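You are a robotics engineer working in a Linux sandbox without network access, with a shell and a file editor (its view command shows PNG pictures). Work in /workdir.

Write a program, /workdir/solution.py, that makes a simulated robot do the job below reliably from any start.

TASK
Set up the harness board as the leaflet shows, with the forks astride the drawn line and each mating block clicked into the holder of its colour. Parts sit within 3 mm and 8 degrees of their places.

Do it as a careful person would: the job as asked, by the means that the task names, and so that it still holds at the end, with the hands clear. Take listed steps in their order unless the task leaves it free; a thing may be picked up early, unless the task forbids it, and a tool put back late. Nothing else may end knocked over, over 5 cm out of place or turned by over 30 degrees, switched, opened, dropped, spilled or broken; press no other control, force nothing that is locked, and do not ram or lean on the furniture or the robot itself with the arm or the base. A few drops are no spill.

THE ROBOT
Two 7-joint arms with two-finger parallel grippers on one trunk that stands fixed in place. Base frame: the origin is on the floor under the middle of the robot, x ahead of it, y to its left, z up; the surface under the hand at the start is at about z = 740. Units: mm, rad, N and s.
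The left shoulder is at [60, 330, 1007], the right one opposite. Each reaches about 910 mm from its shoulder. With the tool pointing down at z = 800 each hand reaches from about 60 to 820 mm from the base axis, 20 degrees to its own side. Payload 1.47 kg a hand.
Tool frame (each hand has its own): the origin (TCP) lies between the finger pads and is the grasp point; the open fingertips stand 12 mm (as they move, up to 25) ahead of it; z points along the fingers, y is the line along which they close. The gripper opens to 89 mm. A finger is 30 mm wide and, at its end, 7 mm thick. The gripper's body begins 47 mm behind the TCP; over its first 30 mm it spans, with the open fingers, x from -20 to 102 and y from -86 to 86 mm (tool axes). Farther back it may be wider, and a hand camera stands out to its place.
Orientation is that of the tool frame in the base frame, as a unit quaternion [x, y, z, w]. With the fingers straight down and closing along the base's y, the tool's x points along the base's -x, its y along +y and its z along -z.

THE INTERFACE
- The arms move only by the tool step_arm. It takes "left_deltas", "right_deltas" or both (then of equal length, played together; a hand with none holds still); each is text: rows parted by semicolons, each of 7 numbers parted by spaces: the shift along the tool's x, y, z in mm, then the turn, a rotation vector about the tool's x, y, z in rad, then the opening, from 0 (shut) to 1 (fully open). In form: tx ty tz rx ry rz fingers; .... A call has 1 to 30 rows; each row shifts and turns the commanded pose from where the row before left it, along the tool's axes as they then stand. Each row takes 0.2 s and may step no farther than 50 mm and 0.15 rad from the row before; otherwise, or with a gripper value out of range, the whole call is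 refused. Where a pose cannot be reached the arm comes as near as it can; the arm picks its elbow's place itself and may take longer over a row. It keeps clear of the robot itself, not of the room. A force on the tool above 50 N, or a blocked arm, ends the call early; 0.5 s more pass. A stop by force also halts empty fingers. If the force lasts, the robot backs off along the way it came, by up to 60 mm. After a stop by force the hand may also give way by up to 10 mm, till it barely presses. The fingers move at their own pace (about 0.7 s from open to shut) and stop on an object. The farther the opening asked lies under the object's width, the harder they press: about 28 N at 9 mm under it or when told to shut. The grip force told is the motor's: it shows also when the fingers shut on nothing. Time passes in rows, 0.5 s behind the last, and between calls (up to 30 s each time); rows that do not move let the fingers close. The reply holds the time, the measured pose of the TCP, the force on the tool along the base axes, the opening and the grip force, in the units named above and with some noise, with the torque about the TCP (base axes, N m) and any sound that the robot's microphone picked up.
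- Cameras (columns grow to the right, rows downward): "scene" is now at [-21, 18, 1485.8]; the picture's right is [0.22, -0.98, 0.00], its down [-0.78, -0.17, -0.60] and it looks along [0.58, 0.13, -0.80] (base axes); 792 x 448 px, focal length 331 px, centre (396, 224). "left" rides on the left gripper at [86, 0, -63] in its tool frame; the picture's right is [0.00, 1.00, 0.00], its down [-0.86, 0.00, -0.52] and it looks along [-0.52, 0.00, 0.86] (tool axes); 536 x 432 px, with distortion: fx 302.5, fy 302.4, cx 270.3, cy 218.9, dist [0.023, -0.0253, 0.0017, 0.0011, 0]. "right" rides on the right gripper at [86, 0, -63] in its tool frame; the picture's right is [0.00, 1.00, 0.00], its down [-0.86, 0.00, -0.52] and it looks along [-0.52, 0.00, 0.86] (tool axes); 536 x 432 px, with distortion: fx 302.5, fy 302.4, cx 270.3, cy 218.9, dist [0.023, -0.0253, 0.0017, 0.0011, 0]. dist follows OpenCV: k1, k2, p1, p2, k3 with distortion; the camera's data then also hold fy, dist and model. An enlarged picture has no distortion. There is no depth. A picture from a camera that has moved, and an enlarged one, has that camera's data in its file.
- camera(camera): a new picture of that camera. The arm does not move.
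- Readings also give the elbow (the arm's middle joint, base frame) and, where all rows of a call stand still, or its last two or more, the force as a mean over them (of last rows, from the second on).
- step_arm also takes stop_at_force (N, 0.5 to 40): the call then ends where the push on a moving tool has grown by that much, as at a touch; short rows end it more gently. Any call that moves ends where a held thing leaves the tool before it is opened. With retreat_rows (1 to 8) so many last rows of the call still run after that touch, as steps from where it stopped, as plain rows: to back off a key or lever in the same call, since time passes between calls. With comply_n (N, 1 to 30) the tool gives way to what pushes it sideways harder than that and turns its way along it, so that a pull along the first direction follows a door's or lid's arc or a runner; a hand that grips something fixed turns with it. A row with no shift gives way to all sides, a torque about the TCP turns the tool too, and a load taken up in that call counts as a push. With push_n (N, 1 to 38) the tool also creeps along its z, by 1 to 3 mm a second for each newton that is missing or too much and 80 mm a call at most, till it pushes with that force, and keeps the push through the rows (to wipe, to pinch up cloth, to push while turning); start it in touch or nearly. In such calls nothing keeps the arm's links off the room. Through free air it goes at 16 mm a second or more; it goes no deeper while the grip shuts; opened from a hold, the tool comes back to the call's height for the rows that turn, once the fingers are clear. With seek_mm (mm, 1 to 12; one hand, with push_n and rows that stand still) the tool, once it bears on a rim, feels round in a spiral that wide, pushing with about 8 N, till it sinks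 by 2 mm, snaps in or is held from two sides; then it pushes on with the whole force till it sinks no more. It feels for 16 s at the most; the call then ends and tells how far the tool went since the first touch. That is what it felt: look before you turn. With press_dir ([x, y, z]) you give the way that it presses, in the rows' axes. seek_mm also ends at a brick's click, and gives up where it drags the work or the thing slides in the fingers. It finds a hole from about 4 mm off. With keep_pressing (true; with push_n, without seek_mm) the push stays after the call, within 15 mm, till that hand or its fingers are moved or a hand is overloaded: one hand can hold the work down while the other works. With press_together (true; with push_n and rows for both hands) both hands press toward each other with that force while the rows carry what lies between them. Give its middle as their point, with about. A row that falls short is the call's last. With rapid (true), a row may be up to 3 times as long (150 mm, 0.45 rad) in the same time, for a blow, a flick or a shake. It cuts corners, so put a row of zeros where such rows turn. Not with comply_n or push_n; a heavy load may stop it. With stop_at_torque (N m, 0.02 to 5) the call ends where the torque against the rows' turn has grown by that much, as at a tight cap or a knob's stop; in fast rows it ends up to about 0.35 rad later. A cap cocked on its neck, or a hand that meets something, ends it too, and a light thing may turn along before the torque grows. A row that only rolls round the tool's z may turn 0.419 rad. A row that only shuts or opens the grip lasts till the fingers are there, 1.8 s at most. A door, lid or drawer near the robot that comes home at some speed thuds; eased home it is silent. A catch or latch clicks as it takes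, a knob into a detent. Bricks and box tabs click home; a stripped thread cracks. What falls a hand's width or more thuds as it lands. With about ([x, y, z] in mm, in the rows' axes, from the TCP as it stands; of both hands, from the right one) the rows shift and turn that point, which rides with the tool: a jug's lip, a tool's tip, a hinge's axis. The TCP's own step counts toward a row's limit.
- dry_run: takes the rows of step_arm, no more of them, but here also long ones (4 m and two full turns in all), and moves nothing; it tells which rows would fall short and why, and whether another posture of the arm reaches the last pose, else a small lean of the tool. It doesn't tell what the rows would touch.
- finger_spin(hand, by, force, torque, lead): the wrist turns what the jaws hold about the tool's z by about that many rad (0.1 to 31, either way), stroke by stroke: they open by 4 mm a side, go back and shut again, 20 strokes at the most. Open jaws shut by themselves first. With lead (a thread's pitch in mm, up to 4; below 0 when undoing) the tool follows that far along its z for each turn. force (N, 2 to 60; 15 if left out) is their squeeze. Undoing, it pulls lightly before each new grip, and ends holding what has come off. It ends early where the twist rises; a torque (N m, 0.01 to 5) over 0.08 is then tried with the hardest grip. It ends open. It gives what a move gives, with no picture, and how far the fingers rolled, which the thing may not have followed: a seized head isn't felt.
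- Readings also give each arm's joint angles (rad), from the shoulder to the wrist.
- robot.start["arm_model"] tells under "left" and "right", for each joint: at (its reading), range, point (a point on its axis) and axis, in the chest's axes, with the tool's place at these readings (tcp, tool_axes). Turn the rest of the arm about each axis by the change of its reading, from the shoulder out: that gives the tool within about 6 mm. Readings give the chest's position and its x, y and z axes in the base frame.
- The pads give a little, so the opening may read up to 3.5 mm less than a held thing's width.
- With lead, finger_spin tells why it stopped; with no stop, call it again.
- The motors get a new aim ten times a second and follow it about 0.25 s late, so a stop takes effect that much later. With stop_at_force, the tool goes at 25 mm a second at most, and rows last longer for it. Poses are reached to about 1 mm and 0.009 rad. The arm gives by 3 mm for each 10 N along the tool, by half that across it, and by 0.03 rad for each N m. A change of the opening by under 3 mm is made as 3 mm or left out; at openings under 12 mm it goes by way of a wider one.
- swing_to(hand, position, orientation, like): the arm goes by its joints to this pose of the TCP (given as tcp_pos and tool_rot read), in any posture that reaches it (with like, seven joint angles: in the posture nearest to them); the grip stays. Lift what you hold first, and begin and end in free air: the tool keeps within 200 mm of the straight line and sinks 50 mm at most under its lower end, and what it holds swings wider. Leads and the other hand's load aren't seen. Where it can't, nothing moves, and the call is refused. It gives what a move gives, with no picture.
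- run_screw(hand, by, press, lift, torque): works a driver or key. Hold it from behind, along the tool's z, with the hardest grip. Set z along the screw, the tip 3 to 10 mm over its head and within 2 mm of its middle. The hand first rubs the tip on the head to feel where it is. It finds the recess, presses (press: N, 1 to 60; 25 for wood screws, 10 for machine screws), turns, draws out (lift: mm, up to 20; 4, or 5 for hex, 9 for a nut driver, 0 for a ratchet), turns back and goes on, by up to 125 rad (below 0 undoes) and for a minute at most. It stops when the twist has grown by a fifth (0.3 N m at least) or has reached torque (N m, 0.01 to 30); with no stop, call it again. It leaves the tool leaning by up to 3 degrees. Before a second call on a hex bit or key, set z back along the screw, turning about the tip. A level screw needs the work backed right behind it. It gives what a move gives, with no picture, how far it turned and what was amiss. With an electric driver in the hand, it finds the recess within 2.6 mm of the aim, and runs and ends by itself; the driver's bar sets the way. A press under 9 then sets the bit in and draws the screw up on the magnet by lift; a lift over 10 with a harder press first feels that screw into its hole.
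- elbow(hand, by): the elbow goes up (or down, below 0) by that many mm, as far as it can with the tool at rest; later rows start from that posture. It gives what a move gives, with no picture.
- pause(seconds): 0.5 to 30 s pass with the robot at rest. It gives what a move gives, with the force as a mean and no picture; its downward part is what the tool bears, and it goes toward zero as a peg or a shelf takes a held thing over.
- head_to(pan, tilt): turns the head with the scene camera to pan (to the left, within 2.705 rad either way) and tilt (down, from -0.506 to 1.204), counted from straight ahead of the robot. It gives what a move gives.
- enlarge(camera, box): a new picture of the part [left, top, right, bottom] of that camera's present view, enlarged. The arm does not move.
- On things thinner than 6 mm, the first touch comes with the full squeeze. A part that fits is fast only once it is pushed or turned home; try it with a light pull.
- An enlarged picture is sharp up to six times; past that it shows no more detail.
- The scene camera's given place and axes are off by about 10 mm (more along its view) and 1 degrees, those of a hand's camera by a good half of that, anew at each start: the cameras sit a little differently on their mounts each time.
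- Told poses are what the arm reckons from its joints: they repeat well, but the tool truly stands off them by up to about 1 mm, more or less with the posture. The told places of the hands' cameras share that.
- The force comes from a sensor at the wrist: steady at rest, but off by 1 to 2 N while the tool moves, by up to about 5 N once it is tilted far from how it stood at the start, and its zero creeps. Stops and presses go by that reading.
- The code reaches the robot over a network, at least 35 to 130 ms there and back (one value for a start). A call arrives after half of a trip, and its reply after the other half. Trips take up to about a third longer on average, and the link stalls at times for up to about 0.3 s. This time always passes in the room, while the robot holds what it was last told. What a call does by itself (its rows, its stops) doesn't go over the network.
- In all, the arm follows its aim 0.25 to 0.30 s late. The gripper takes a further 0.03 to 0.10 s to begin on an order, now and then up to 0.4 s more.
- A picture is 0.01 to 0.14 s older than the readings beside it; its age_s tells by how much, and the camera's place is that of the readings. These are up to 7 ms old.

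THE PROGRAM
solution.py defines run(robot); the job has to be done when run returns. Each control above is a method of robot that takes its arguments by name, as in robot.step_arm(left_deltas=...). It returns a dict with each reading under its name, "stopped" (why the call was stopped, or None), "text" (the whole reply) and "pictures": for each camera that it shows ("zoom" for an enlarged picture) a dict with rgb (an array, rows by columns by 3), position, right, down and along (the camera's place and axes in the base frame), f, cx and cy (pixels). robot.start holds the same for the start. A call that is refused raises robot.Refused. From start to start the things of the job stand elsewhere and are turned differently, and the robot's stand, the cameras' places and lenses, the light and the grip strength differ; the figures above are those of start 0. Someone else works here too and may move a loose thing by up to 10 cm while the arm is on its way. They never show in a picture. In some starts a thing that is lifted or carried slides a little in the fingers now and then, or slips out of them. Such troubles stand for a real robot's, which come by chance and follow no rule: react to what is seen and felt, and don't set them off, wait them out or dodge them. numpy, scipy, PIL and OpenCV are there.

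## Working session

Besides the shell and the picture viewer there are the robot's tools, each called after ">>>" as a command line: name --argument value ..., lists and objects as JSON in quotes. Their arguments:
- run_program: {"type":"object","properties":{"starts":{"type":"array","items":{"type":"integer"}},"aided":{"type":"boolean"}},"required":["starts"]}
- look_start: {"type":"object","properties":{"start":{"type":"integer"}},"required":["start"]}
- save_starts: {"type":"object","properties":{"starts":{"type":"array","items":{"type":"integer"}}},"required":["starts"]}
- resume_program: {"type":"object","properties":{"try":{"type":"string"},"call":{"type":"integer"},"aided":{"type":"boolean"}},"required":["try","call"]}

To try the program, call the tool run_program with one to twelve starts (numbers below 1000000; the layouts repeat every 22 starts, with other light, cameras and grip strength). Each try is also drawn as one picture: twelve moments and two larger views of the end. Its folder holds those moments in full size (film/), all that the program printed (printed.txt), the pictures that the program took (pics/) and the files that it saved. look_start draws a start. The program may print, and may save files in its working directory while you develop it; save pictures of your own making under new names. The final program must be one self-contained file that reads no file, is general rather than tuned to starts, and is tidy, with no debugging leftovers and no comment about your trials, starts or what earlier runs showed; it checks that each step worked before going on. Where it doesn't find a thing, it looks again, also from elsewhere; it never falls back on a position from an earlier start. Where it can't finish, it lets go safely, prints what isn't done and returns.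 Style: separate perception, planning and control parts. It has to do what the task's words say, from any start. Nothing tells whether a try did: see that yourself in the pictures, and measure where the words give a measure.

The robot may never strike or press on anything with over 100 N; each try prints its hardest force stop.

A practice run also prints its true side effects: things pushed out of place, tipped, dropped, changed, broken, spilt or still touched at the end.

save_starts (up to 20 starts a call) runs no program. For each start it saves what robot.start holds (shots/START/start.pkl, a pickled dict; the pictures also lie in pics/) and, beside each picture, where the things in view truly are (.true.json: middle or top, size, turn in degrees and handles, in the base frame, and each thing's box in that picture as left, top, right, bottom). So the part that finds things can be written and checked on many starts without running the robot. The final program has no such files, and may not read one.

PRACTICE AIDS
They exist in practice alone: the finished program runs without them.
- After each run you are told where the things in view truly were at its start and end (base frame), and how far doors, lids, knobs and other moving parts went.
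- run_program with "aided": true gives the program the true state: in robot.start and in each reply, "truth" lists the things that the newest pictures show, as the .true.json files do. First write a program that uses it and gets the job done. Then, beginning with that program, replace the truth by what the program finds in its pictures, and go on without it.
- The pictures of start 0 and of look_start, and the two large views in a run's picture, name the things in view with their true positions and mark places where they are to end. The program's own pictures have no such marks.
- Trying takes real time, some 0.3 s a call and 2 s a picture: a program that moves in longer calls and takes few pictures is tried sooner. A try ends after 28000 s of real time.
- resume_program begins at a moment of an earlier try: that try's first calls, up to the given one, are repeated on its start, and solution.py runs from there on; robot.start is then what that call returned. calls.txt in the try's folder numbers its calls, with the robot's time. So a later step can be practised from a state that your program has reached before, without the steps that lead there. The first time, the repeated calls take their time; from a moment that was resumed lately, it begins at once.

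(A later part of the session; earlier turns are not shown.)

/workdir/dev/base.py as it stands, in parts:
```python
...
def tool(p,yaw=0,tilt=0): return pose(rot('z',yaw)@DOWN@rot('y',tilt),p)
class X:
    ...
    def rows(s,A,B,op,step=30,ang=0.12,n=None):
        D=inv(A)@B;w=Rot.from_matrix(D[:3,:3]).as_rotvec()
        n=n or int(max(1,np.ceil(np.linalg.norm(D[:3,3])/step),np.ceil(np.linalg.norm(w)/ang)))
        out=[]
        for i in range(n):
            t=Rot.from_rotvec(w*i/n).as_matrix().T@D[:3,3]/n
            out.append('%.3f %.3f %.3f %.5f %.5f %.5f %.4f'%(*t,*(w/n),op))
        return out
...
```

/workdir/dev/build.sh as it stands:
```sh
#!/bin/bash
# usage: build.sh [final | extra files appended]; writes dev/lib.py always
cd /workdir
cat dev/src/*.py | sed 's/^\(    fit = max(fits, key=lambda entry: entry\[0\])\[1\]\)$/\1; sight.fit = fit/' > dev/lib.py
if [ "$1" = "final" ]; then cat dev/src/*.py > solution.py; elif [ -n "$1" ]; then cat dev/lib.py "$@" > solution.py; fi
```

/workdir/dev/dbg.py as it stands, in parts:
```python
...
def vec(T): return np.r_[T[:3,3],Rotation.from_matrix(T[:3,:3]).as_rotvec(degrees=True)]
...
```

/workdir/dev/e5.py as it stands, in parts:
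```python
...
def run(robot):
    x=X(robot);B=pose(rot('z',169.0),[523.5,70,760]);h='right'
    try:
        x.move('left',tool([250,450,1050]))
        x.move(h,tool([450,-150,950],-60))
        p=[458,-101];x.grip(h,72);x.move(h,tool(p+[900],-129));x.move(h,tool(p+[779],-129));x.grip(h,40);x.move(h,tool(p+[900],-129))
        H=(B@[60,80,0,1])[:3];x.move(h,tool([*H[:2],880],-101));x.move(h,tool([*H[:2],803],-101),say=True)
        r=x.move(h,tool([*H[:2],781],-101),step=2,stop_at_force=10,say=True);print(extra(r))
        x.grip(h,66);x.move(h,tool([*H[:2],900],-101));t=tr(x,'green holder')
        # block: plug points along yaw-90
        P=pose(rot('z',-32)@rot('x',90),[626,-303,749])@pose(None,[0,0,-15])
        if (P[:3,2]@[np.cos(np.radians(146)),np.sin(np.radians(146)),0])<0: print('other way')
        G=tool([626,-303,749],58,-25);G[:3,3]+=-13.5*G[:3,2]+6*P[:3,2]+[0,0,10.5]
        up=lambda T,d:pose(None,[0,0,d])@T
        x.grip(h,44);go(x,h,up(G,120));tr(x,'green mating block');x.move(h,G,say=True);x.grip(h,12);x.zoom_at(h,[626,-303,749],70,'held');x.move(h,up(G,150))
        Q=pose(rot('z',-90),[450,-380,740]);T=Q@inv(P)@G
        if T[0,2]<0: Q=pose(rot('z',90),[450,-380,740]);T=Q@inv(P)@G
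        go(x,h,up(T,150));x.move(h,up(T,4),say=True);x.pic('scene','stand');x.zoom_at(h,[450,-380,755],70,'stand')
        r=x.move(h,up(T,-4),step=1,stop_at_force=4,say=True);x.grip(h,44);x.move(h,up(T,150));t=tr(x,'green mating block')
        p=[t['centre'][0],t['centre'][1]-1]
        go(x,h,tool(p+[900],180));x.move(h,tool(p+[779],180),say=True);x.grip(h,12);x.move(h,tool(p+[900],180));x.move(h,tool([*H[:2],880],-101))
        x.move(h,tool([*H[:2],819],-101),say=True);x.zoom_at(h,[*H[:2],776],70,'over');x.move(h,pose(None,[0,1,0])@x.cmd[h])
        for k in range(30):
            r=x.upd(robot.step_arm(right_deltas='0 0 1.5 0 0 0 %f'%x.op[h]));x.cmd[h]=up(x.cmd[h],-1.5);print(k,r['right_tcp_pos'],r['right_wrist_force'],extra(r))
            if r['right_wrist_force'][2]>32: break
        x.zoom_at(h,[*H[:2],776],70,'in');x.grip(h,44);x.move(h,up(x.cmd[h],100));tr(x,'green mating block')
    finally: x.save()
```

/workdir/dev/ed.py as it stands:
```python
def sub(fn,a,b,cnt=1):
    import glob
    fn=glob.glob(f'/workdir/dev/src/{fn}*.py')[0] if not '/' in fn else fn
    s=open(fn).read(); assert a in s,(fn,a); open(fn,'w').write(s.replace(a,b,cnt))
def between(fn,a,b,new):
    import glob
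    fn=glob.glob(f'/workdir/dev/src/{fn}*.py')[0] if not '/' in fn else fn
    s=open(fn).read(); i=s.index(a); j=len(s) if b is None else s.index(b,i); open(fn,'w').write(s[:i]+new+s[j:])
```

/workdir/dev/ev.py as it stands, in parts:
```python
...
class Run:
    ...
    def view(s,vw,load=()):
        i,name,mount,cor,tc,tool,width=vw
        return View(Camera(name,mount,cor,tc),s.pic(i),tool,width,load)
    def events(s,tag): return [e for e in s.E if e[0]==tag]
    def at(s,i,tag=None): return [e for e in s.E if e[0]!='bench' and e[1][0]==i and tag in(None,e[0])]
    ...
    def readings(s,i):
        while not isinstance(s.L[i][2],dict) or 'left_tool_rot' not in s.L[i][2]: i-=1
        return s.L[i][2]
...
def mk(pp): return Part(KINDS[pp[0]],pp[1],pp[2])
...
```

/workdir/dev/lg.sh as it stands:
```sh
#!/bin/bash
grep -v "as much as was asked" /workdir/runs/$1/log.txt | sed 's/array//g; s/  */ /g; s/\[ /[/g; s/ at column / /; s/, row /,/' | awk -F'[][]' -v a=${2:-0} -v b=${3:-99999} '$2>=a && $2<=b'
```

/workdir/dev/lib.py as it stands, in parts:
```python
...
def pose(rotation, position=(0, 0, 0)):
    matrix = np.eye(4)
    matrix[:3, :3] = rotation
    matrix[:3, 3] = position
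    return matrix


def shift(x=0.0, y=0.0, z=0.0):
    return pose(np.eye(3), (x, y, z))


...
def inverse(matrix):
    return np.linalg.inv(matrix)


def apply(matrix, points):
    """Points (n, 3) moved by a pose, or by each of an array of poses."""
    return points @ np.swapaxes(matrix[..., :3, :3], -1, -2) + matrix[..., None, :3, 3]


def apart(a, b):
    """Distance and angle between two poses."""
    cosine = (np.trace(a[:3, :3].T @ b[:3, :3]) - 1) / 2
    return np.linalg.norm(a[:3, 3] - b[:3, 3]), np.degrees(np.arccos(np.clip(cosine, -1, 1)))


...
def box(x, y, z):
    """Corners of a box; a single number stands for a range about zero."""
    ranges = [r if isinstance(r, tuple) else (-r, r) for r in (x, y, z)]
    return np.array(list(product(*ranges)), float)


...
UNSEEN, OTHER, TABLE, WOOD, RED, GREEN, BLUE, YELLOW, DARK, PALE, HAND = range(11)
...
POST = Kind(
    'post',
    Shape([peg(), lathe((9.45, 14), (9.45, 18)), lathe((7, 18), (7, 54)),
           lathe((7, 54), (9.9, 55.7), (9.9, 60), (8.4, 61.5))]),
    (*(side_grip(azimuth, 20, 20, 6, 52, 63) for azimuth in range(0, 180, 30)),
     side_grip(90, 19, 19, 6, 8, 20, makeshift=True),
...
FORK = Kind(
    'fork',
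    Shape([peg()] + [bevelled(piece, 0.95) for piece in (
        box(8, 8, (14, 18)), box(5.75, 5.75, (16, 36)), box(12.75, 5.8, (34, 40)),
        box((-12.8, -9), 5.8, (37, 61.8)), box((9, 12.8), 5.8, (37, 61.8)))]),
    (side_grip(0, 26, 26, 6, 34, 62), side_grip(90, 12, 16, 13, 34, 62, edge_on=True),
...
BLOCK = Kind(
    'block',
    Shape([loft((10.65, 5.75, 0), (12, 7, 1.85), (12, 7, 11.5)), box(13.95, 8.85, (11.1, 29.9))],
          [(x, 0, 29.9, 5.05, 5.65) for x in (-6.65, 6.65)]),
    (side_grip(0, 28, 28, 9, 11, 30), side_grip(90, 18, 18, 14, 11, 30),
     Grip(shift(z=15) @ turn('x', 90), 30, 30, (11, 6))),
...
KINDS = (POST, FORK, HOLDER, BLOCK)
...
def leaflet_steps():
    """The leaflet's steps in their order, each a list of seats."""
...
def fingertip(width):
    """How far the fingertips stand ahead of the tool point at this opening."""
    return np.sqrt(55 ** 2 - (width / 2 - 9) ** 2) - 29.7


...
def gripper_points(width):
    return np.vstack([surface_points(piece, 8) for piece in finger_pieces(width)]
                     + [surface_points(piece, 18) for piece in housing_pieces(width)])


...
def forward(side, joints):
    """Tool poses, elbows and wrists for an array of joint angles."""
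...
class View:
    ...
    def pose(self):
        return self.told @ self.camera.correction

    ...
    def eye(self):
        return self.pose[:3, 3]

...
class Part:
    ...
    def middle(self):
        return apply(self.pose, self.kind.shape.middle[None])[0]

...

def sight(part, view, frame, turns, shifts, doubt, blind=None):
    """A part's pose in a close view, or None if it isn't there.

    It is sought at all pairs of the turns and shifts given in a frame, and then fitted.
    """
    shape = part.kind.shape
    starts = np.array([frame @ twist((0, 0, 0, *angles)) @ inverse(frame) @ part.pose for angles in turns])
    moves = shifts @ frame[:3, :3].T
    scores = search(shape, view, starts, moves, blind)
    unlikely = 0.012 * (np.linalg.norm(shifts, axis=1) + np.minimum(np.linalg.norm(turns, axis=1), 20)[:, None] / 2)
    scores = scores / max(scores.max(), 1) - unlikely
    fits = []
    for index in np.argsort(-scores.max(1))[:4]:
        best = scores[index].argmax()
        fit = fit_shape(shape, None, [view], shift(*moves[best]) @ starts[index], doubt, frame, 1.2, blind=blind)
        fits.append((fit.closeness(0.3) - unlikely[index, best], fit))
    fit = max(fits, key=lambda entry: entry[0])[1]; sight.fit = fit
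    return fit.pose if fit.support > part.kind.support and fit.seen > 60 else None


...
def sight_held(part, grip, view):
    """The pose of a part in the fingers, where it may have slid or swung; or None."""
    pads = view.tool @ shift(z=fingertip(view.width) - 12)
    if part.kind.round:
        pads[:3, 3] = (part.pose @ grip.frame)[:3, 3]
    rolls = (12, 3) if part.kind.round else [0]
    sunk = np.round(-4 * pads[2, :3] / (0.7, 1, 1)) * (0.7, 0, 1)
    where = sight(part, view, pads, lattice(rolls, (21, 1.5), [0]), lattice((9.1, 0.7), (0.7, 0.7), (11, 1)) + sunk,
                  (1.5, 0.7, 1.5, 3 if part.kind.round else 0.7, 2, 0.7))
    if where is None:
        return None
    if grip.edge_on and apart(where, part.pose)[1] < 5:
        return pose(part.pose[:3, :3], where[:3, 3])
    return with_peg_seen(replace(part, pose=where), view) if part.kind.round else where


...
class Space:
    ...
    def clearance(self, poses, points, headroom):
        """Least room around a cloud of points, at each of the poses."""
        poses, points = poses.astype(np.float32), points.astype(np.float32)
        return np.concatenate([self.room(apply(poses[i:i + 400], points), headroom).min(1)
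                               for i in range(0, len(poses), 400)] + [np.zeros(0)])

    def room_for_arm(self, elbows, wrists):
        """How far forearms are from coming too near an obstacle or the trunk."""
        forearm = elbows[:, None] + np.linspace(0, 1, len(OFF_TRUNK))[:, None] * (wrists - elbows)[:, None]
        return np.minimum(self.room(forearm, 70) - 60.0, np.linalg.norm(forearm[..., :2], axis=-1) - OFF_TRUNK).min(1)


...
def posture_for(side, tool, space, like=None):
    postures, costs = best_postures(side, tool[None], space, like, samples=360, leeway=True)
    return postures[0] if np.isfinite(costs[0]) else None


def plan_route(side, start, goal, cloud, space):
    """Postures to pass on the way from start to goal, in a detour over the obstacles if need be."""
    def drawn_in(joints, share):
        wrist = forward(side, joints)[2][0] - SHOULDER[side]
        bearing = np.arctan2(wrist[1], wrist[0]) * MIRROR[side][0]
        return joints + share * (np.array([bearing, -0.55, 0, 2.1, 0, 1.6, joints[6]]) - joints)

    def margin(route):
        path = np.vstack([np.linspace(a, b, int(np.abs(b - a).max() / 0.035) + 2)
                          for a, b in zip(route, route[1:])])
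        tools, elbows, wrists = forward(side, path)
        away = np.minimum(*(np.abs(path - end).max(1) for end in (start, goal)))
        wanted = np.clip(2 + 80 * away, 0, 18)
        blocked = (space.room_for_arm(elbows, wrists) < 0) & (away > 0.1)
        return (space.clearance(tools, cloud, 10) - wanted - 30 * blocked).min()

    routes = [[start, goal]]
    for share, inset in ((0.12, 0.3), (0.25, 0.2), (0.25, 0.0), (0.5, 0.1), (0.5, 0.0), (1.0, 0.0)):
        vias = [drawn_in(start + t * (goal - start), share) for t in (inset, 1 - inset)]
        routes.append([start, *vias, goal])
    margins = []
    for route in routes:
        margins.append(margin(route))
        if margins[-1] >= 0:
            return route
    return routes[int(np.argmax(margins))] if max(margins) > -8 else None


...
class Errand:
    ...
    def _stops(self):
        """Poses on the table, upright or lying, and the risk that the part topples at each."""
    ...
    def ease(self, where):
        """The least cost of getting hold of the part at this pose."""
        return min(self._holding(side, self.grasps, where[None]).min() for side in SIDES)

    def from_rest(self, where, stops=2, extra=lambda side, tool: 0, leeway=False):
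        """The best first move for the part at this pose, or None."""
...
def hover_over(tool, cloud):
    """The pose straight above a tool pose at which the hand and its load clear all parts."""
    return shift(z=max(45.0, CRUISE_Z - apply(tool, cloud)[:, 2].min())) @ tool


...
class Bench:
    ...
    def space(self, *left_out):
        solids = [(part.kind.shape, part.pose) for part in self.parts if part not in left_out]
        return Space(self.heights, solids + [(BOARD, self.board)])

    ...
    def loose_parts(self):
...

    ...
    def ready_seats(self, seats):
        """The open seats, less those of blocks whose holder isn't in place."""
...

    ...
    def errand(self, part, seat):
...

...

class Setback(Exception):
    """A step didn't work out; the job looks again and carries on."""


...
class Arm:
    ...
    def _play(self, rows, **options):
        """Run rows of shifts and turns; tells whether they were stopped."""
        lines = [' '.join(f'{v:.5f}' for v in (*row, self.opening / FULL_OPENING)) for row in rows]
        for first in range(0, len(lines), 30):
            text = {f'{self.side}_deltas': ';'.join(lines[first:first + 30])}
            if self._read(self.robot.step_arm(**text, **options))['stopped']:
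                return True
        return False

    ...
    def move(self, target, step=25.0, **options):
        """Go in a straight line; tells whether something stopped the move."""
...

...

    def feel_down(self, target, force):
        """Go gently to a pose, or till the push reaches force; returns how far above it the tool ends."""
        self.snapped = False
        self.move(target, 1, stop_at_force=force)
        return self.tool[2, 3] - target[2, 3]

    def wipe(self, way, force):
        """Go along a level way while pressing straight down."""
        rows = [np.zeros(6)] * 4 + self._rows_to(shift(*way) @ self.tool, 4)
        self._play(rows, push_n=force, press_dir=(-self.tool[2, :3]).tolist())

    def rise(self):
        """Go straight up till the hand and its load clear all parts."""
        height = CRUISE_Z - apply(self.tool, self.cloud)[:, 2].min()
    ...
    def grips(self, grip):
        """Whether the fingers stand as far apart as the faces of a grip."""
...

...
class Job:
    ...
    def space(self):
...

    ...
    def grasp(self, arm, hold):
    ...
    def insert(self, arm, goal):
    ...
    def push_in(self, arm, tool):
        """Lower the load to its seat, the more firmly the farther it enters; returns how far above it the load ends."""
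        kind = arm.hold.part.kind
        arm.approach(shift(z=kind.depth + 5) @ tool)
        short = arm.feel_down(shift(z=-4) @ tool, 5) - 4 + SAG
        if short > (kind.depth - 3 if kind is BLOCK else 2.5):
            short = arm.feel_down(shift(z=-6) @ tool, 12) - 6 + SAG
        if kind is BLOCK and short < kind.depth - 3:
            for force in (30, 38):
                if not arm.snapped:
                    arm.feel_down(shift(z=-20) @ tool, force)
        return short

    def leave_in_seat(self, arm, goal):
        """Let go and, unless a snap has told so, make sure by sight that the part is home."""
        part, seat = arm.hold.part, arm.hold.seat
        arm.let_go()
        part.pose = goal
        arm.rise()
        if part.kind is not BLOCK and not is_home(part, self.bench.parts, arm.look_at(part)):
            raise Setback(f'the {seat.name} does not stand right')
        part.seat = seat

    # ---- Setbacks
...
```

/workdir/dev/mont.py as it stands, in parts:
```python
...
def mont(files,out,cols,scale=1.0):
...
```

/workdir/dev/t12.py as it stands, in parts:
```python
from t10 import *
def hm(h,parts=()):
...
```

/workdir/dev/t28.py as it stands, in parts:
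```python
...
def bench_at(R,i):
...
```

View /workdir/dev/a.png

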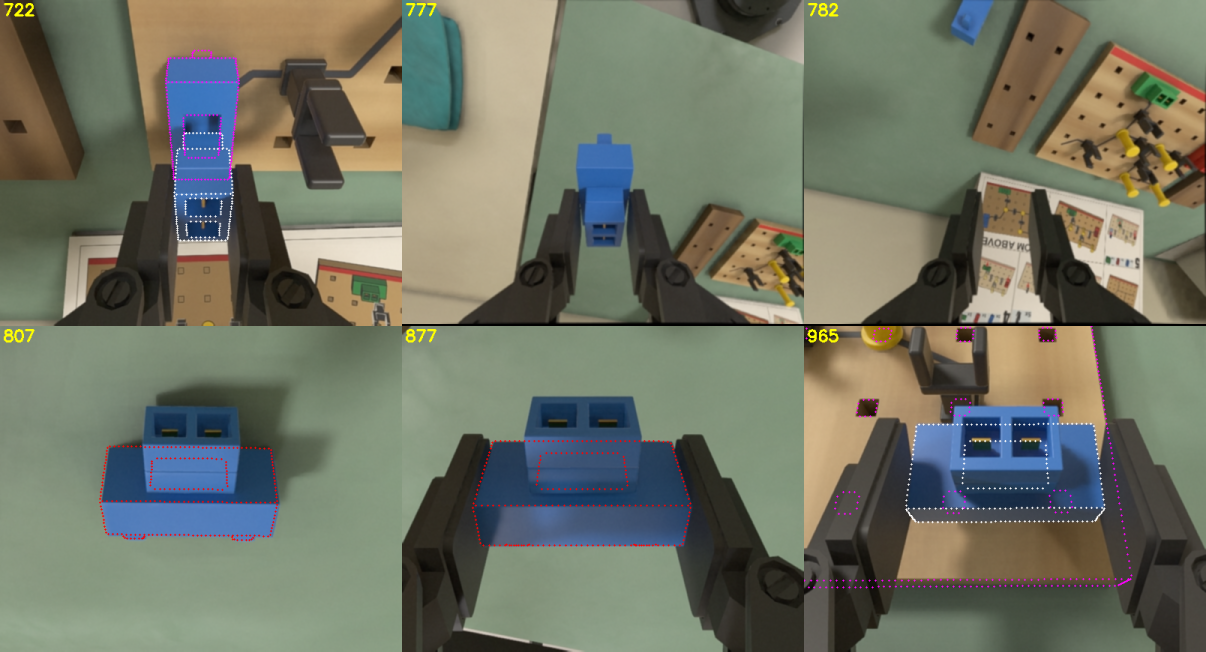

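```bash
cd /workdir/dev && export OMP_NUM_THREADS=1 OPENBLAS_NUM_THREADS=1 && python - <<'E'
from ev import *
R=Run('030_start105')
for i in (724,725,726,616):
    n,kw,r=R.L[i]
    k=[k for k in kw if 'deltas' in k][0];rows=np.array([[float(x) for x in l.split()] for l in kw[k].split(';')])
    print(i,len(rows),rows.sum(0)[:6],kw.get('stop_at_force'));print('  ',[l for l in r['text'].split('\n') if not l.startswith(('left','chest','head','right_t','right_e'))])
e=R.at(722,'held')[0];G=inverse(e[3])@e[1][5];print(vec(G),apply(G,box(16,0,(fingertip(18),)*2))[:,2].min())
import os
for d in sorted(glob.glob('/workdir/runs/0[23][0-9]_*')):
    if not os.path.exists(d+'/log.txt'): continue
    t=open(d+'/log.txt').read()
    for l in t.split('\n'):
        if "reply None" in l and 'snap' in l or 'PUSH block w 18' in l and 'True' in l: print(d[-12:],l)
E
```

```text
724 21 [ 4.38 -0.42 19.87 -0.    0.01 -0.  ] 5
   ['clock: 1315.9', 'right_wrist_force: [-1.0, -1.0, 5.4]', 'right_wrist_torque: [0.12, -0.1, 0.0]', 'right_width: 18.1', 'right_grip_force: 27.8', 'right_joint angles: [0.414, 1.049, 0.042, 0.956, -0.15, 0.937, -2.639]', "right joints allow a turn about the tool's z of: [6.109, -0.524]"]
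725 21 [ 5.03 -0.62 19.62 -0.    0.   -0.  ] 30
   ['clock: 1320.7', 'right_wrist_force: [-15.4, -6.9, 25.5]', 'right_wrist_torque: [-0.16, 0.11, -0.07]', 'right_width: 18.1', 'right_grip_force: 28.0', 'right_joint angles: [0.415, 1.054, 0.042, 0.951, -0.155, 0.932, -2.632]', "right joints allow a turn about the tool's z of: [6.109, -0.524]", 'heard: snap']
726 1 [0. 0. 0. 0. 0. 0.] None
   ['clock: 1322.5', 'right_wrist_force: [-0.9, -0.3, 0.5]', 'right_mean force: [-0.89, -0.25, 0.74]', 'right_wrist_torque: [0.1, -0.16, -0.01]', 'right_width: 24.8', 'right_grip_force: 0.0', 'right_joint angles: [0.414, 1.045, 0.044, 0.965, -0.159, 0.925, -2.628]', "right joints allow a turn about the tool's z of: [6.109, -0.524]"]
616 22 [10.05 -0.85 19.04  0.    0.   -0.  ] 30
   ['clock: 1136.5', 'right_wrist_force: [-1.2, -0.4, 0.3]', 'right_wrist_torque: [0.09, -0.2, -0.01]', 'right_width: 35.1', 'right_grip_force: 0.0', 'right_joint angles: [-0.813, -0.764, -0.017, 2.353, -0.012, 1.553, 2.316]', 'heard: snap', "stopped in row 20 (left hand): the force on the tool changed by as much as was asked; the commanded pose now lies on the row's line, as far along as the tool got"]
[ -2.72  -0.45  42.44  -0.09 167.53   0.67] 14.283204733865261
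/020_start17 [643]    reply None ['heard: snap']
/020_start17 [643]    PUSH block w 18 tilt -13 short 0.5 True
s/020_start6 [1150]    reply None ['heard: snap']
s/020_start6 [1150]    PUSH block w 18 tilt -13 short 1.1 True
/023_start46 [357]    reply None ['heard: snap']
/023_start47 [443]    reply None ['heard: snap']
/023_start51 [637]    reply None ['heard: snap']
/023_start51 [637]    PUSH block w 18 tilt 54 short 1.2 True
/024_start55 [394]    reply None ['heard: snap']
/024_start57 [426]    PUSH block w 18 tilt 52 short 1.2 True
/024_start60 [618]    reply None ['heard: snap']
/024_start62 [410]    reply None ['heard: snap']
/024_start62 [410]    PUSH block w 18 tilt 12 short 1.1 True
/028_start67 [478]    reply None ['heard: snap']
/028_start68 [357]    reply None ['heard: snap']
/028_start70 [421]    PUSH block w 18 tilt 49 short 1.3 True
/028_start71 [434]    reply None ['heard: snap']
/028_start72 [464]    reply None ['heard: snap']
/028_start72 [561]    reply None ['heard: snap']
030_start101 [567]    reply None ['heard: snap']
030_start105 [725]    reply None ['heard: snap']
030_start105 [725]    PUSH block w 18 tilt -13 short 1.0 True
030_start106 [526]    reply None ['heard: snap']
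030_start110 [550]    reply None ['heard: snap']
030_start110 [596]    reply None ['heard: snap']
```

```bash
cd /workdir/dev && export OMP_NUM_THREADS=1 OPENBLAS_NUM_THREADS=1 && python - <<'E'
from ed import *
between('60','    def feel_down(self, target, force):','    def wipe(','''    def feel_down(self, target, force):
        """Go gently to a pose, or till the push reaches force; returns how far above it the tool ends.

        Where the arm gives way before the force is reached, its aim is brought back to where the tool is.
        """
        self.snapped = False
        stopped = self.move(target, max(1, apart(self.tool, target)[0] / (MOST_ROWS - 0.5)), stop_at_force=force)
        short = self.tool[2, 3] - target[2, 3]
        if short > 2 and not stopped:
            self.move(shift(z=short) @ self.tool, 5)
        return short

''')
sub('60','''        for first in range(0, len(lines), 30):
            text = {f'{self.side}_deltas': ';'.join(lines[first:first + 30])}''','''        for first in range(0, len(lines), MOST_ROWS):
            text = {f'{self.side}_deltas': ';'.join(lines[first:first + MOST_ROWS])}''')
sub('60','''class Setback(Exception):''','''MOST_ROWS = 30


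class Setback(Exception):''')
sub('70','''            for force in (30, 38):
                if not arm.snapped:
                    arm.feel_down(shift(z=-20) @ tool, force)''','''            for force, beyond in ((30, 20), (38, 32)):
                if not arm.snapped:
                    arm.feel_down(shift(z=-beyond) @ tool, force)''')
E
./build.sh; for s in 100 101 103 104 106 108 110; do echo == $s; ./lg.sh 030_start$s | grep -B5 -A2 SETBACK | cut -c1-150; done
```

```text
== 100
[243] PLAN fork [786.3 379.6 770.9] fork 1,2 left w 12 tilt 13>13 final cost 6.0
[247] rest fork (([786.1, 381.1, 772. ]), ([0.1, 1.6, 1.1, 0.1, 0.1, -0.3])) sup 0.98 
[252] grip 12.0
[254] held fork (([783.7, 380.7, 860.4]), ([-2.6, 0.2, -2.4, -0. , 0. , 0. ])) sup 0.91 
[257] held fork None sup 1.00 
[257] SETBACK a fork has slipped
[261] feel 3 left 11.6
[325] SURVEY [636.6 40.1 760. 0. 0. -90. ] 15 parts, 7 loose
== 101
[435] held block (([366.7, -100.6, 799.6]), ([-0. , 0.2, -0.4, -0.3, -0.1, -0. ])) sup 0.90 
[435] seat blue block 6,0.5 [0.5 0.8 -0. 0.1 0. 0.5]
[438] feel 30 left 19.2
[438] PUSH block w 28 tilt -0 short 1.0 True
[440] PLAN none
[440] SETBACK no block can be taken
[507] SURVEY [480.4 -28.9 760. -0. -0. -174.2] 15 parts, 1 loose
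[507] PLAN block [682. -159.7 748.9] red block 0,2.5 right w 30 tilt 0>0 [412.5 -387.9 748.9] cost 10.0
== 103
[392] held block (([661.2, -71.4, 800.2]), ([0.2, -0.3, -0.1, 0.2, -0.1, -0.2])) sup 0.96 
[392] seat blue block 6,0.5 [0. -0.4 0.5 0.1 -0. 0.5]
[395] feel 30 left 19.0
[395] PUSH block w 28 tilt -26 short 1.8 True
[397] PLAN block [611.4 -385.6 748.9] green block 4.5,4 right w 28 tilt 64>-26 final cost 6.5
[399] SETBACK the right arm has no free way
[454] SURVEY [602.8 50.7 760. -0. -0. -90.7] 15 parts, 2 loose
[454] PLAN block [611.5 -385.7 748.8] green block 4.5,4 right w 28 tilt -26>64 [285. 60. 740.] cost 6.0
== 104
[443] PLAN block [342.7 26.2 748.9] red block 0,2.5 left w 28 tilt -0>0 [390. 134.9 748.9] cost 8.4
[451] rest block (([343., 26., 749.]), ([0.3, 0.2, -0.3, 0.2, -0.5, -0.1])) sup 1.00 
[456] grip 28.0
[458] held block (([343.5, 25.6, 840.1]), ([0.4, -0.4, -0.6, 0.9, 0.1, -0. ])) sup 0.94 
[459] reply stopped (left hand): the held thing left the tool; the commanded pose is now the measured ['heard: thud']
[459] SETBACK the left arm was stopped on its way
[523] SURVEY [596.4 74.1 760. -0. -0. -94.4] 15 parts, 1 loose
[523] PLAN block [376.1 74.1 749. ] red block 0,2.5 left w 28 tilt 64>-26 final cost 4.3
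== 106
[125] seat post 0,0 [-0.8 -1.2 0.7 -0. -0.1 0. ]
[127] PUSH post w 20 tilt -27 short -0.7 False
[130] home post (([708.6, 171.5, 776.8]), ([0.2, -0.6, -0.6, 0.2, 0.3, -0.2])) sup 0.88 True
[130] PLAN post [748.7 350.7 750. ] post 2,2 left w 19 tilt 13>13 [318.4 -135.4 749.9] cost 11.9
[135] rest post (([749.6, 350.2, 749.8]), ([0.6, 0. , 1. , 0.4, -0.9, -0. ])) sup 0.91 
[140] SETBACK the fingers missed a post
[204] SURVEY [644.4 42.8 760. 0. 0. -83.2] 15 parts, 12 loose
[204] PLAN fork [795.2 283.7 770.9] None left w 12 tilt -39>37 [420. 15. 744.1] cost 1.2
== 108
[395] rest block (([594.3, -351. , 749.5]), ([-0.6, 0.6, 1. , 0.2, 0.2, 0. ])) sup 0.86 
[400] grip 28.0
[402] held block (([594.6, -351. , 838.6]), ([-0.6, -0.9, -0.6, 0.8, -0.1, -0. ])) sup 0.90 
[406] held block (([390.7, 120.2, 840.3]), ([0.1, -0.1, -0.2, 0.1, -0.2, -0. ])) sup 0.93 
[408] reply stopped in row 18 (right hand): the held thing left the tool; the commanded pose is now th []
[408] SETBACK the right hand met something
[474] SURVEY [589. 29.1 760. -0. -0. -93.5] 15 parts, 2 loose
[474] PLAN block [391.5 116. 748.9] red block 0,2.5 left w 28 tilt 64>-26 final cost 4.3
[479] rest block (([392.5, 116.2, 749.1]), ([1. , 0.1, -0.1, -0.8, -0.2, -0. ])) sup 1.00 
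[484] SETBACK the fingers missed a block
[549] SURVEY [588.9 29. 760. -0. -0. -93.5] 15 parts, 2 loose
[549] PLAN block [380.2 46.6 748.9] red block 0,2.5 left w 28 tilt 64>-26 final cost 4.5
== 110
[155] PLAN fork [460.4 428.4 771. ] fork 1,2 left w 26 tilt -0>-0 final cost 0.8
[160] rest fork (([460.9, 427.4, 771.3]), ([-0.8, 0.9, 0.3, 0.1, 0.1, 0.8])) sup 0.91 
[165] grip 26.0
[167] held fork (([460.4, 427.3, 863.5]), ([0.1, 0. , 0.1, -0.4, 0. , 0.1])) sup 0.91 
[169] reply stopped (left hand): the held thing left the tool; the commanded pose is now the measured []
[169] SETBACK the left arm was stopped on its way
[231] SURVEY [523.5 70.6 760. 0. 0. 169.1] 15 parts, 11 loose
[231] PLAN fork [331.8 280.6 770.9] fork 1,2 right w 26 tilt 0>-0 final cost 0.9
--
[381] rest holder (([389.7, -195.4, 755.1]), ([0.1, 0.4, 0.1, -0.3, -0.1, 0. ])) sup 0.97 
[386] grip 56.1
[388] held holder (([389.5, -194.4, 845.8]), ([0. , -0.3, -0.6, 0.5, 0.3, 0.3])) sup 0.90 
[391] held holder (([646.6, 67.3, 843.1]), ([0.2, 1.4, -2.9, 2.1, -0.1, -0.3])) sup 0.98 
[392] reply stopped in row 7 (left hand): the held thing left the tool; the commanded pose is now the []
[392] SETBACK the left hand met something
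[457] SURVEY [523.4 70.6 760. 0. 0. 169.1] 15 parts, 5 loose
[457] PLAN holder [457.7 -100.5 754.9] green holder 4.5,4 left w 56 tilt 0>-0 final cost 1.0
```

```bash
cd /workdir/dev && export OMP_NUM_THREADS=1 OPENBLAS_NUM_THREADS=1 && ./lg.sh 030_start105 125 137; ./lg.sh 030_start105 344 357; ./lg.sh 030_start106 204 260 | grep -v "rest\|seat"; python ev.py 4 0.6 030_start100 254 257 030_start105 136 356 030_start106 135 030_start108 479; python - <<'E'
from ev import *
for d,s,a,b in (('030_start106','left',135,144),('030_start108','left',479,488)):
  R=Run(d)
  for i in range(a,b):
    n,kw,r=R.L[i]
    if isinstance(r,dict) and f'{s}_tcp_pos' in r:
        print(i,n,kw.get('hand',''),np.array(r[f'{s}_tcp_pos']),np.array(r[f'{s}_wrist_force']),r[f'{s}_width'],r[f'{s}_grip_force'],str(r['stopped'])[:40],r.get('heard'))
  for e in R.events('bench')[:3]:
    print([(KINDS[k].name,Part(KINDS[k],c,T).middle.round().tolist()) for k,c,T,st in e[3] if st is None and KINDS[k] in ((POST,) if '106' in d else (BLOCK,))])
E
```

```text
[125] home post (([687. , 49.8, 777. ]), ([0. , -0.2, 0. , -0.1, 0.6, 0.6])) sup 0.81 True
[125] PLAN fork [745.4 442.9 770.9] None left w 12 tilt 39>-37 [390. 150. 744.1] cost 1.1
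[129] rest fork (([745. , 442.7, 771.6]), ([-0.6, -0.2, 0.7, -0.1, 0.3, 0.3])) sup 0.98 
[134] grip 11.9
[136] held fork None sup 1.00 
[136] SETBACK a fork has slipped
[344] home fork (([647.3, 49.4, 776.9]), ([-0.3, 0.3, -0.1, -0.1, 1.7, -0.1])) sup 0.96 True
[344] PLAN fork [865.3 432.1 770.9] fork 1,2 left w 12 tilt 39>39 final cost 8.3
[349] rest fork (([864.8, 431.6, 770.9]), ([0.4, 0.7, 0.1, 0.1, -0.3, -0. ])) sup 0.94 
[354] grip 11.9
[356] held fork None sup 1.00 
[356] SETBACK a fork has slipped
[204] SURVEY [644.4 42.8 760. 0. 0. -83.2] 15 parts, 12 loose
[204] PLAN fork [795.2 283.7 770.9] None left w 12 tilt -39>37 [420. 15. 744.1] cost 1.2
[214] grip 11.9
[216] held fork (([794. , 284.2, 862.4]), ([-0.3, -0.1, 0. , -0. , 0. , -0. ])) sup 0.95 
[221] held fork (([420.6, -13.7, 843.6]), ([-0.6, 0.1, -0.2, 0. , -0. , -0. ])) sup 0.92 
[224] feel 3 left 7.2
[226] PLAN post [808.1 309.4 750. ] post 2,2 left w 19 tilt -13>-13 [360. -269.2 749.9] cost 11.4
[237] grip 18.9
[239] held post (([807.1, 309.2, 841.8]), ([0.1, -0.7, 0.6, -0.2, -0.4, 4.5])) sup 0.94 
[243] held post (([358.1, -301.2, 841.9]), ([0.1, -0. , 0.1, 0. , -0.2, -2.6])) sup 0.95 
[246] feel 3 left 5.2
[248] PLAN post [360. -300. 749.9] post 2,2 right w 20 tilt 64>-26 final cost 3.6
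136 step_arm  [739.2 359.9 859.6] [ 0.2 -0.1 -0.4] 30.0 0.0 None None
137 step_arm  [739.3 359.9 859.5] [ 0.4  0.1 -0.1] 30.0 0.0 None None
138 step_arm  [739.3 359.1 778.2] [-0.1  0.1 -0.2] 30.0 0.0 None None
139 step_arm  [740.2 359.1 771.3] [ 0.2 -0.2 -0.2] 30.0 0.1 None None
140 step_arm  [740.1 359.2 771.4] [ 0.  -0.2 -0.5] 5.9 0.1 None None
141 step_arm  [740.1 359.2 771.4] [ 0.1 -0.2 -0.6] 25.9 0.1 None None
142 step_arm  [740.2 358.6 860.3] [ 0.2  0.1 -1. ] 25.9 0.1 None None
143 swing_to left [ 508.3  529.5 1045.9] [ 0.1  0.5 -0.5] 25.9 0.1 None None
[('post', [798.0, 30.0, 771.0]), ('post', [405.0, 146.0, 771.0]), ('post', [749.0, 351.0, 750.0]), ('post', [442.0, 91.0, 771.0])]
[('post', [808.0, 309.0, 750.0])]
480 step_arm  [393.2  87.7 856.8] [ 0.4 -0.3  0. ] 42.4 0.1 None None
481 step_arm  [393.9  87.7 856.6] [ 0.7 -0.4 -0.1] 42.4 0.0 None None
482 step_arm  [394.4  86.2 775. ] [ 0.7 -0.5 -0.2] 42.4 0.0 None None
483 step_arm  [393.4  88.7 770. ] [ 0.6 -0.6 -0.4] 42.4 0.1 None None
484 step_arm  [393.7  88.7 770. ] [ 0.5 -0.3 -0.1] 16.3 0.0 None None
485 step_arm  [393.7  88.7 770. ] [ 0.5 -0.5 -0.2] 35.2 0.0 None None
486 step_arm  [393.4  89.1 857.7] [ 0.6 -0.4 -0.3] 35.2 0.0 None None
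487 swing_to left [405.4 374.1 997.4] [0.5 0.  0.1] 35.2 0.0 None None
[('block', [388.0, -164.0, 749.0]), ('block', [594.0, -352.0, 749.0]), ('block', [608.0, -285.0, 749.0])]
[('block', [608.0, -285.0, 749.0]), ('block', [391.0, 116.0, 749.0])]
[('block', [380.0, 47.0, 749.0]), ('block', [608.0, -285.0, 749.0])]
```

View /workdir/dev/a.png

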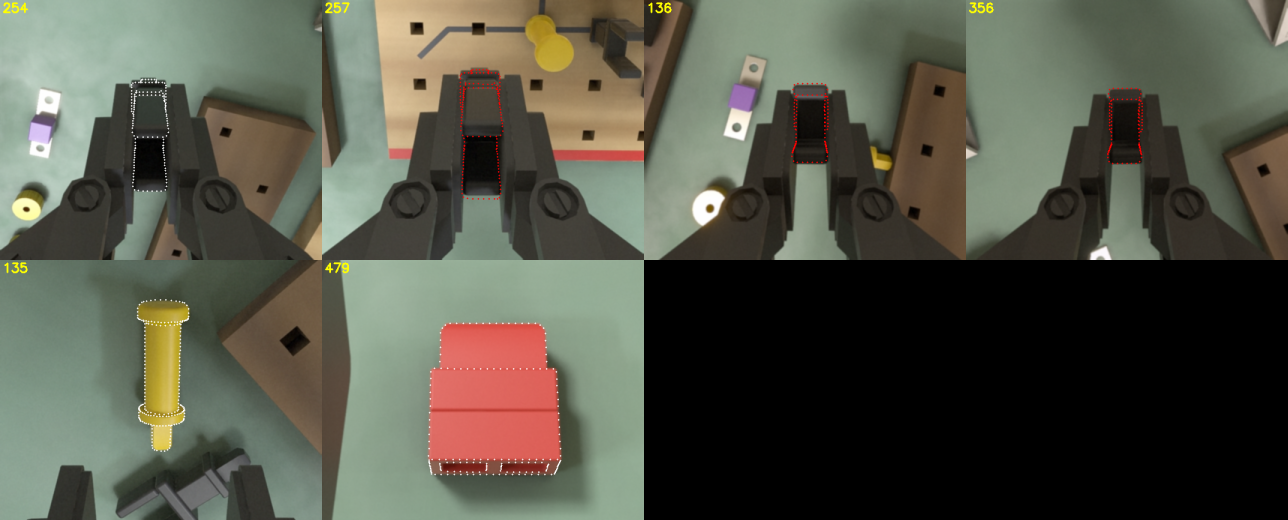

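```bash
cd /workdir/dev && export OMP_NUM_THREADS=1 OPENBLAS_NUM_THREADS=1 && cat > t43.py <<'E'
from t28 import *
for d,i in (('030_start100',254),('030_start100',257),('030_start105',136),('030_start105',356),('030_start106',216),('030_start106',221)):
    R=Run(d);e=R.at(i,'held')[0];v=R.view(e[1]);p=mk(e[2]);w=sight_held(p,FORK.grips[1],v);f=sight.fit
    print(d,i,w is not None,round(f.seen),round(f.support,2),v.tool[:3,:3].T@(f.pose-p.pose)[:3,3],apart(f.pose,p.pose)[1])
def state(R,i):
    b=bench_at(R,i)
    txt=[l for l in open(R.d+'/log.txt') if ' home ' in l or 'PUSH' in l]
    return b
for d,i,j in (('030_start101',440,507),('030_start105',618,679)):
    R=Run(d);b0=bench_at(R,i);b1=bench_at(R,j)
    p1=b1.loose_parts()[0];p0=[p for p in b0.parts if p.kind is BLOCK and p.colour==p1.colour][0]
    print(d,p0.middle,p0.pose[:3,2],p1.middle,p1.pose[:3,2])
    seat=b1.ready_seats(leaflet_steps()[3])[0]
    for nm,h,p in (('old h old p',b0.heights,p0),('old h new p',b0.heights,p1),('new h old p',b1.heights,p0)):
        b=replace(b1,heights=h,parts=[q for q in b1.parts if q is not p1]+[p]);er=b.errand(p,seat);m=er.from_rest(p.pose)
        print(nm,er.ease(p.pose),m and m.cost,len(er._stops[0]),[len(s[0]) for s in er.stages])
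    from t12 import hm
    ims=[hm(b.space().heights,[]) for b in (replace(b1,heights=b0.heights),b1)]
    mont(ims,f'/workdir/dev/{"a" if "101" in d else "b"}.png',2,0.8)
E
python t43.py
```

```text
030_start100 254 True 63 0.91 [-3.03 -0.18  1.79] 0.39087471224042697
030_start100 257 False 56 1.0 [ 2.65 -0.14 -3.97] 4.125262827283065
030_start105 136 False 36 1.0 [0.89 0.   1.85] 2.6460420374137015
030_start105 356 False 36 1.0 [ 0.75 -0.01  1.27] 1.7412710846741162
030_start106 216 True 124 0.95 [-0.27  0.1   0.2 ] 0.22374546401950898
030_start106 221 True 124 0.92 [-0.32 -0.1   0.53] 0.7348139165434361
030_start101 [ 681.96 -159.85  748.86] [ 1.    0.05 -0.  ] [ 682.03 -159.71  748.93] [ 1.    0.06 -0.  ]
old h old p 0.3029354604865125 9.960200265629773 192 [2, 96, 184]
old h new p 0.3026918729792883 9.96090581567753 192 [2, 96, 184]
new h old p 0.3029354604865125 9.959719567439489 192 [2, 96, 184]
030_start105 [ 459.43 -125.92  748.94] [-0.52 -0.85  0.  ] [ 459.26 -126.11  748.89] [-0.54 -0.84  0.  ]
old h old p 0.04049141525735826 6.873269915097038 192 [2, 96]
old h new p 0.040495421953495016 6.872821455493674 192 [2, 96]
new h old p 0.04049141525735826 6.873269915097038 192 [2, 96]
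```

```bash
cd /workdir/dev && export OMP_NUM_THREADS=1 OPENBLAS_NUM_THREADS=1 && python - <<'E'
from ed import *
sub('28','''def sight(part, view, frame, turns, shifts, doubt, blind=None):
    """A part's pose in a close view, or None if it isn't there.
''','''def sight(part, view, frame, turns, shifts, doubt, blind=None, least=60):
    """A part's pose in a close view, or None unless so many mm of its edges are in sight and bear it out.
''')
sub('28','fit.seen > 60 else None','fit.seen > least else None')
sub('28','''                  (1.5, 0.7, 1.5, 3 if part.kind.round else 0.7, 2, 0.7))''','''                  (1.5, 0.7, 1.5, 3 if part.kind.round else 0.7, 2, 0.7), least=20)''')
sub('70','''            raise Setback(f'the {seat.name} does not stand right')
        part.seat = seat
''','''            raise Setback(f'the {seat.name} does not stand right')
        part.seat, part.pose = seat, self.bench.board @ seat.pose
''')
E
./build.sh; cat > t44.py <<'E'
from t28 import *
R=Run('030_start103');b1=bench_at(R,454);b0=bench_at(R,397);b=replace(b1,heights=b0.heights)
p=[p for p in b.loose_parts() if p.colour==GREEN][0];seat=[s for s in leaflet_steps()[3] if s.colour==GREEN][0]
p0=[q for q in b0.parts if q.kind is BLOCK and q.colour==GREEN][0];p.pose=p0.pose
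m=b.errand(p,seat).from_rest(p.pose,0);tool=p.pose@m.grasp.tool;print(m.side,m.cost,vec(tool))
for i in (397,398,399): print(R.L[i][0],R.readings(i)['right_tcp_pos'],R.readings(i)['right_joint angles'])
sp=b.space();cloud=gripper_points(42);like=posture_for('right',tool,sp);hv=hover_over(tool,cloud);goal=posture_for('right',hv,sp,like);print(like,goal,vec(hv))
for i in (398,399):
    q=np.array(R.readings(i)['right_joint angles']);print(plan_route('right',q,goal,cloud,sp))
    path=np.linspace(q,goal,12);T,e,w=forward('right',path);print(sp.clearance(T,cloud,10),sp.room_for_arm(e,w),T[:,:3,3].round(0).tolist())
from t12 import hm
cv2.imwrite('a.png',hm(sp.heights,[]))
E
python t44.py
```

```text
right 6.08742231613855 [ 583.24 -390.68  768.89 -147.34  -13.29  -92.6 ]
step_arm [661.2, -89.7, 860.6] [0.188, 0.634, 0.086, 1.536, 0.503, 0.916, 1.525]
step_arm [661.5, -90.0, 861.4] [0.187, 0.634, 0.086, 1.534, 0.503, 0.918, 1.525]
step_arm [661.1, -90.8, 951.8] [0.188, 0.534, 0.068, 1.435, 0.463, 1.101, 1.618]
[-1.24  1.23  0.9   2.51 -0.25 -0.93 -1.05] [-1.31  0.88  1.05  2.62 -0.16 -0.84 -0.82] [ 583.24 -390.68  856.82 -147.34  -13.29  -92.6 ]
None
[111.  41.   0.   0.   0.   0.   0.   0.   0.   0. 239. 239.] [179. 179. 179. 179. 179. 179. 179. 179. 179. 179. 179. 179.] [[662.0, -90.0, 862.0], [672.0, -143.0, 821.0], [675.0, -190.0, 786.0], [671.0, -232.0, 759.0], [663.0, -266.0, 739.0], [653.0, -294.0, 729.0], [643.0, -316.0, 727.0], [633.0, -334.0, 735.0], [623.0, -348.0, 753.0], [612.0, -362.0, 779.0], [600.0, -376.0, 814.0], [583.0, -391.0, 857.0]]
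None
[151. 113.  98.  88.   0.   0.   0.   0.   0.   0. 239. 239.] [179. 179. 179. 179. 179. 179. 179. 179. 179. 179. 179. 179.] [[661.0, -91.0, 952.0], [681.0, -144.0, 900.0], [689.0, -193.0, 854.0], [689.0, -237.0, 814.0], [682.0, -274.0, 784.0], [671.0, -304.0, 762.0], [658.0, -326.0, 751.0], [645.0, -343.0, 751.0], [631.0, -356.0, 762.0], [618.0, -367.0, 784.0], [602.0, -378.0, 816.0], [583.0, -391.0, 857.0]]
```

```bash
cd /workdir/dev && export OMP_NUM_THREADS=1 OPENBLAS_NUM_THREADS=1 && python - <<'E'
from ed import *
sub('40','''        routes.append([start, *vias, goal])
    margins = []''','''        routes.append([start, *vias, goal])
    routes += [[start, *np.linspace(start, goal, 9)[[1, 7]] - lift * np.eye(7)[1], goal] for lift in (0.35, 0.6)]
    margins = []''')
E
./build.sh; python t44.py | tail -4 | cut -c1-400; ./lg.sh 030_start105 314 344 | cut -c1-140; grep -h "PUSH" ../runs/030*/log.txt | awk '{k=$3" "$5; n[k]++; if ($9>3 ) m[k]++} END{for(k in n) print k,n[k],m[k]+0}'
```

```text
[array([0.19, 0.63, 0.09, 1.53, 0.5 , 0.92, 1.52]), array([-0.  ,  0.31,  0.21,  1.67,  0.42,  0.7 ,  1.23]), array([-1.12,  0.5 ,  0.93,  2.49, -0.08, -0.62, -0.53]), array([-1.31,  0.88,  1.05,  2.62, -0.16, -0.84, -0.82])]
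[111.  41.   0.   0.   0.   0.   0.   0.   0.   0. 239. 239.] [179. 179. 179. 179. 179. 179. 179. 179. 179. 179. 179. 179.] [[662.0, -90.0, 862.0], [672.0, -143.0, 821.0], [675.0, -190.0, 786.0], [671.0, -232.0, 759.0], [663.0, -266.0, 739.0], [653.0, -294.0, 729.0], [643.0, -316.0, 727.0], [633.0, -334.0, 735.0], [623.0, -348.0, 753.0], [612.0, -362.0, 779.0], [600.0, -376.0, 814.0], [583.0, -391
[array([0.19, 0.53, 0.07, 1.44, 0.46, 1.1 , 1.62]), array([0.  , 0.23, 0.19, 1.58, 0.38, 0.86, 1.31]), array([-1.12,  0.49,  0.93,  2.48, -0.08, -0.59, -0.52]), array([-1.31,  0.88,  1.05,  2.62, -0.16, -0.84, -0.82])]
[151. 113.  98.  88.   0.   0.   0.   0.   0.   0. 239. 239.] [179. 179. 179. 179. 179. 179. 179. 179. 179. 179. 179. 179.] [[661.0, -91.0, 952.0], [681.0, -144.0, 900.0], [689.0, -193.0, 854.0], [689.0, -237.0, 814.0], [682.0, -274.0, 784.0], [671.0, -304.0, 762.0], [658.0, -326.0, 751.0], [645.0, -343.0, 751.0], [631.0, -356.0, 762.0], [618.0, -367.0, 784.0], [602.0, -378.0, 816.0], [583.0, -391
[314] home fork (([686.9, 89.4, 777.6]), ([-0.2, 0.7, 0.4, 0.6, 0.2, -0.4])) sup 0.95 True
[314] PLAN fork [390.4 118.7 751.6] fork 4,3 left w 12 tilt 63>-13 final cost 7.0
[320] rest fork (([390.2, 118.1, 751.7]), ([-0. , -0.3, 0.6, -0.2, 0.3, 0.1])) sup 0.98 
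[325] grip 11.9
[327] held fork (([389.7, 118.1, 845. ]), ([-0.6, 0.3, 0.4, 0. , -0. , -0. ])) sup 0.89 
[332] held fork (([646.9, 49.4, 862.4]), ([3.7, -0.1, -0.1, -0.1, -6.2, -0. ])) sup 0.91 
[334] held fork (([647. , 50.3, 799.4]), ([-0.1, -0. , -0.8, 0. , 0. , -0. ])) sup 0.92 
[334] seat fork 4,3 [0.2 0.2 0.5 -0. -0. -0. ]
[337] feel 12 left 21.8
[337] PUSH fork w 12 tilt -7 short 16.6 False
[339] held fork (([646.5, 49.6, 799.5]), ([1.4, 0.1, -0.2, -0. , 0. , 0. ])) sup 0.87 
[339] seat fork 4,3 [0.1 0. 0.1 -0.1 -0.1 -0.2]
[341] PUSH fork w 12 tilt -7 short 1.7 False
[344] home fork (([647.3, 49.4, 776.9]), ([-0.3, 0.3, -0.1, -0.1, 1.7, -0.1])) sup 0.96 True
[344] PLAN fork [865.3 432.1 770.9] fork 1,2 left w 12 tilt 39>39 final cost 8.3
fork 12 5 1
holder 26 2 0
block 18 1 0
block 28 32 0
holder 56 31 0
post 20 44 0
fork 26 51 0
```

```bash
cd /workdir/dev && ./build.sh dev/rec.py && python -c "import sys; sys.path.insert(0,'/workdir'); import solution"
```

```text
(no output)
```

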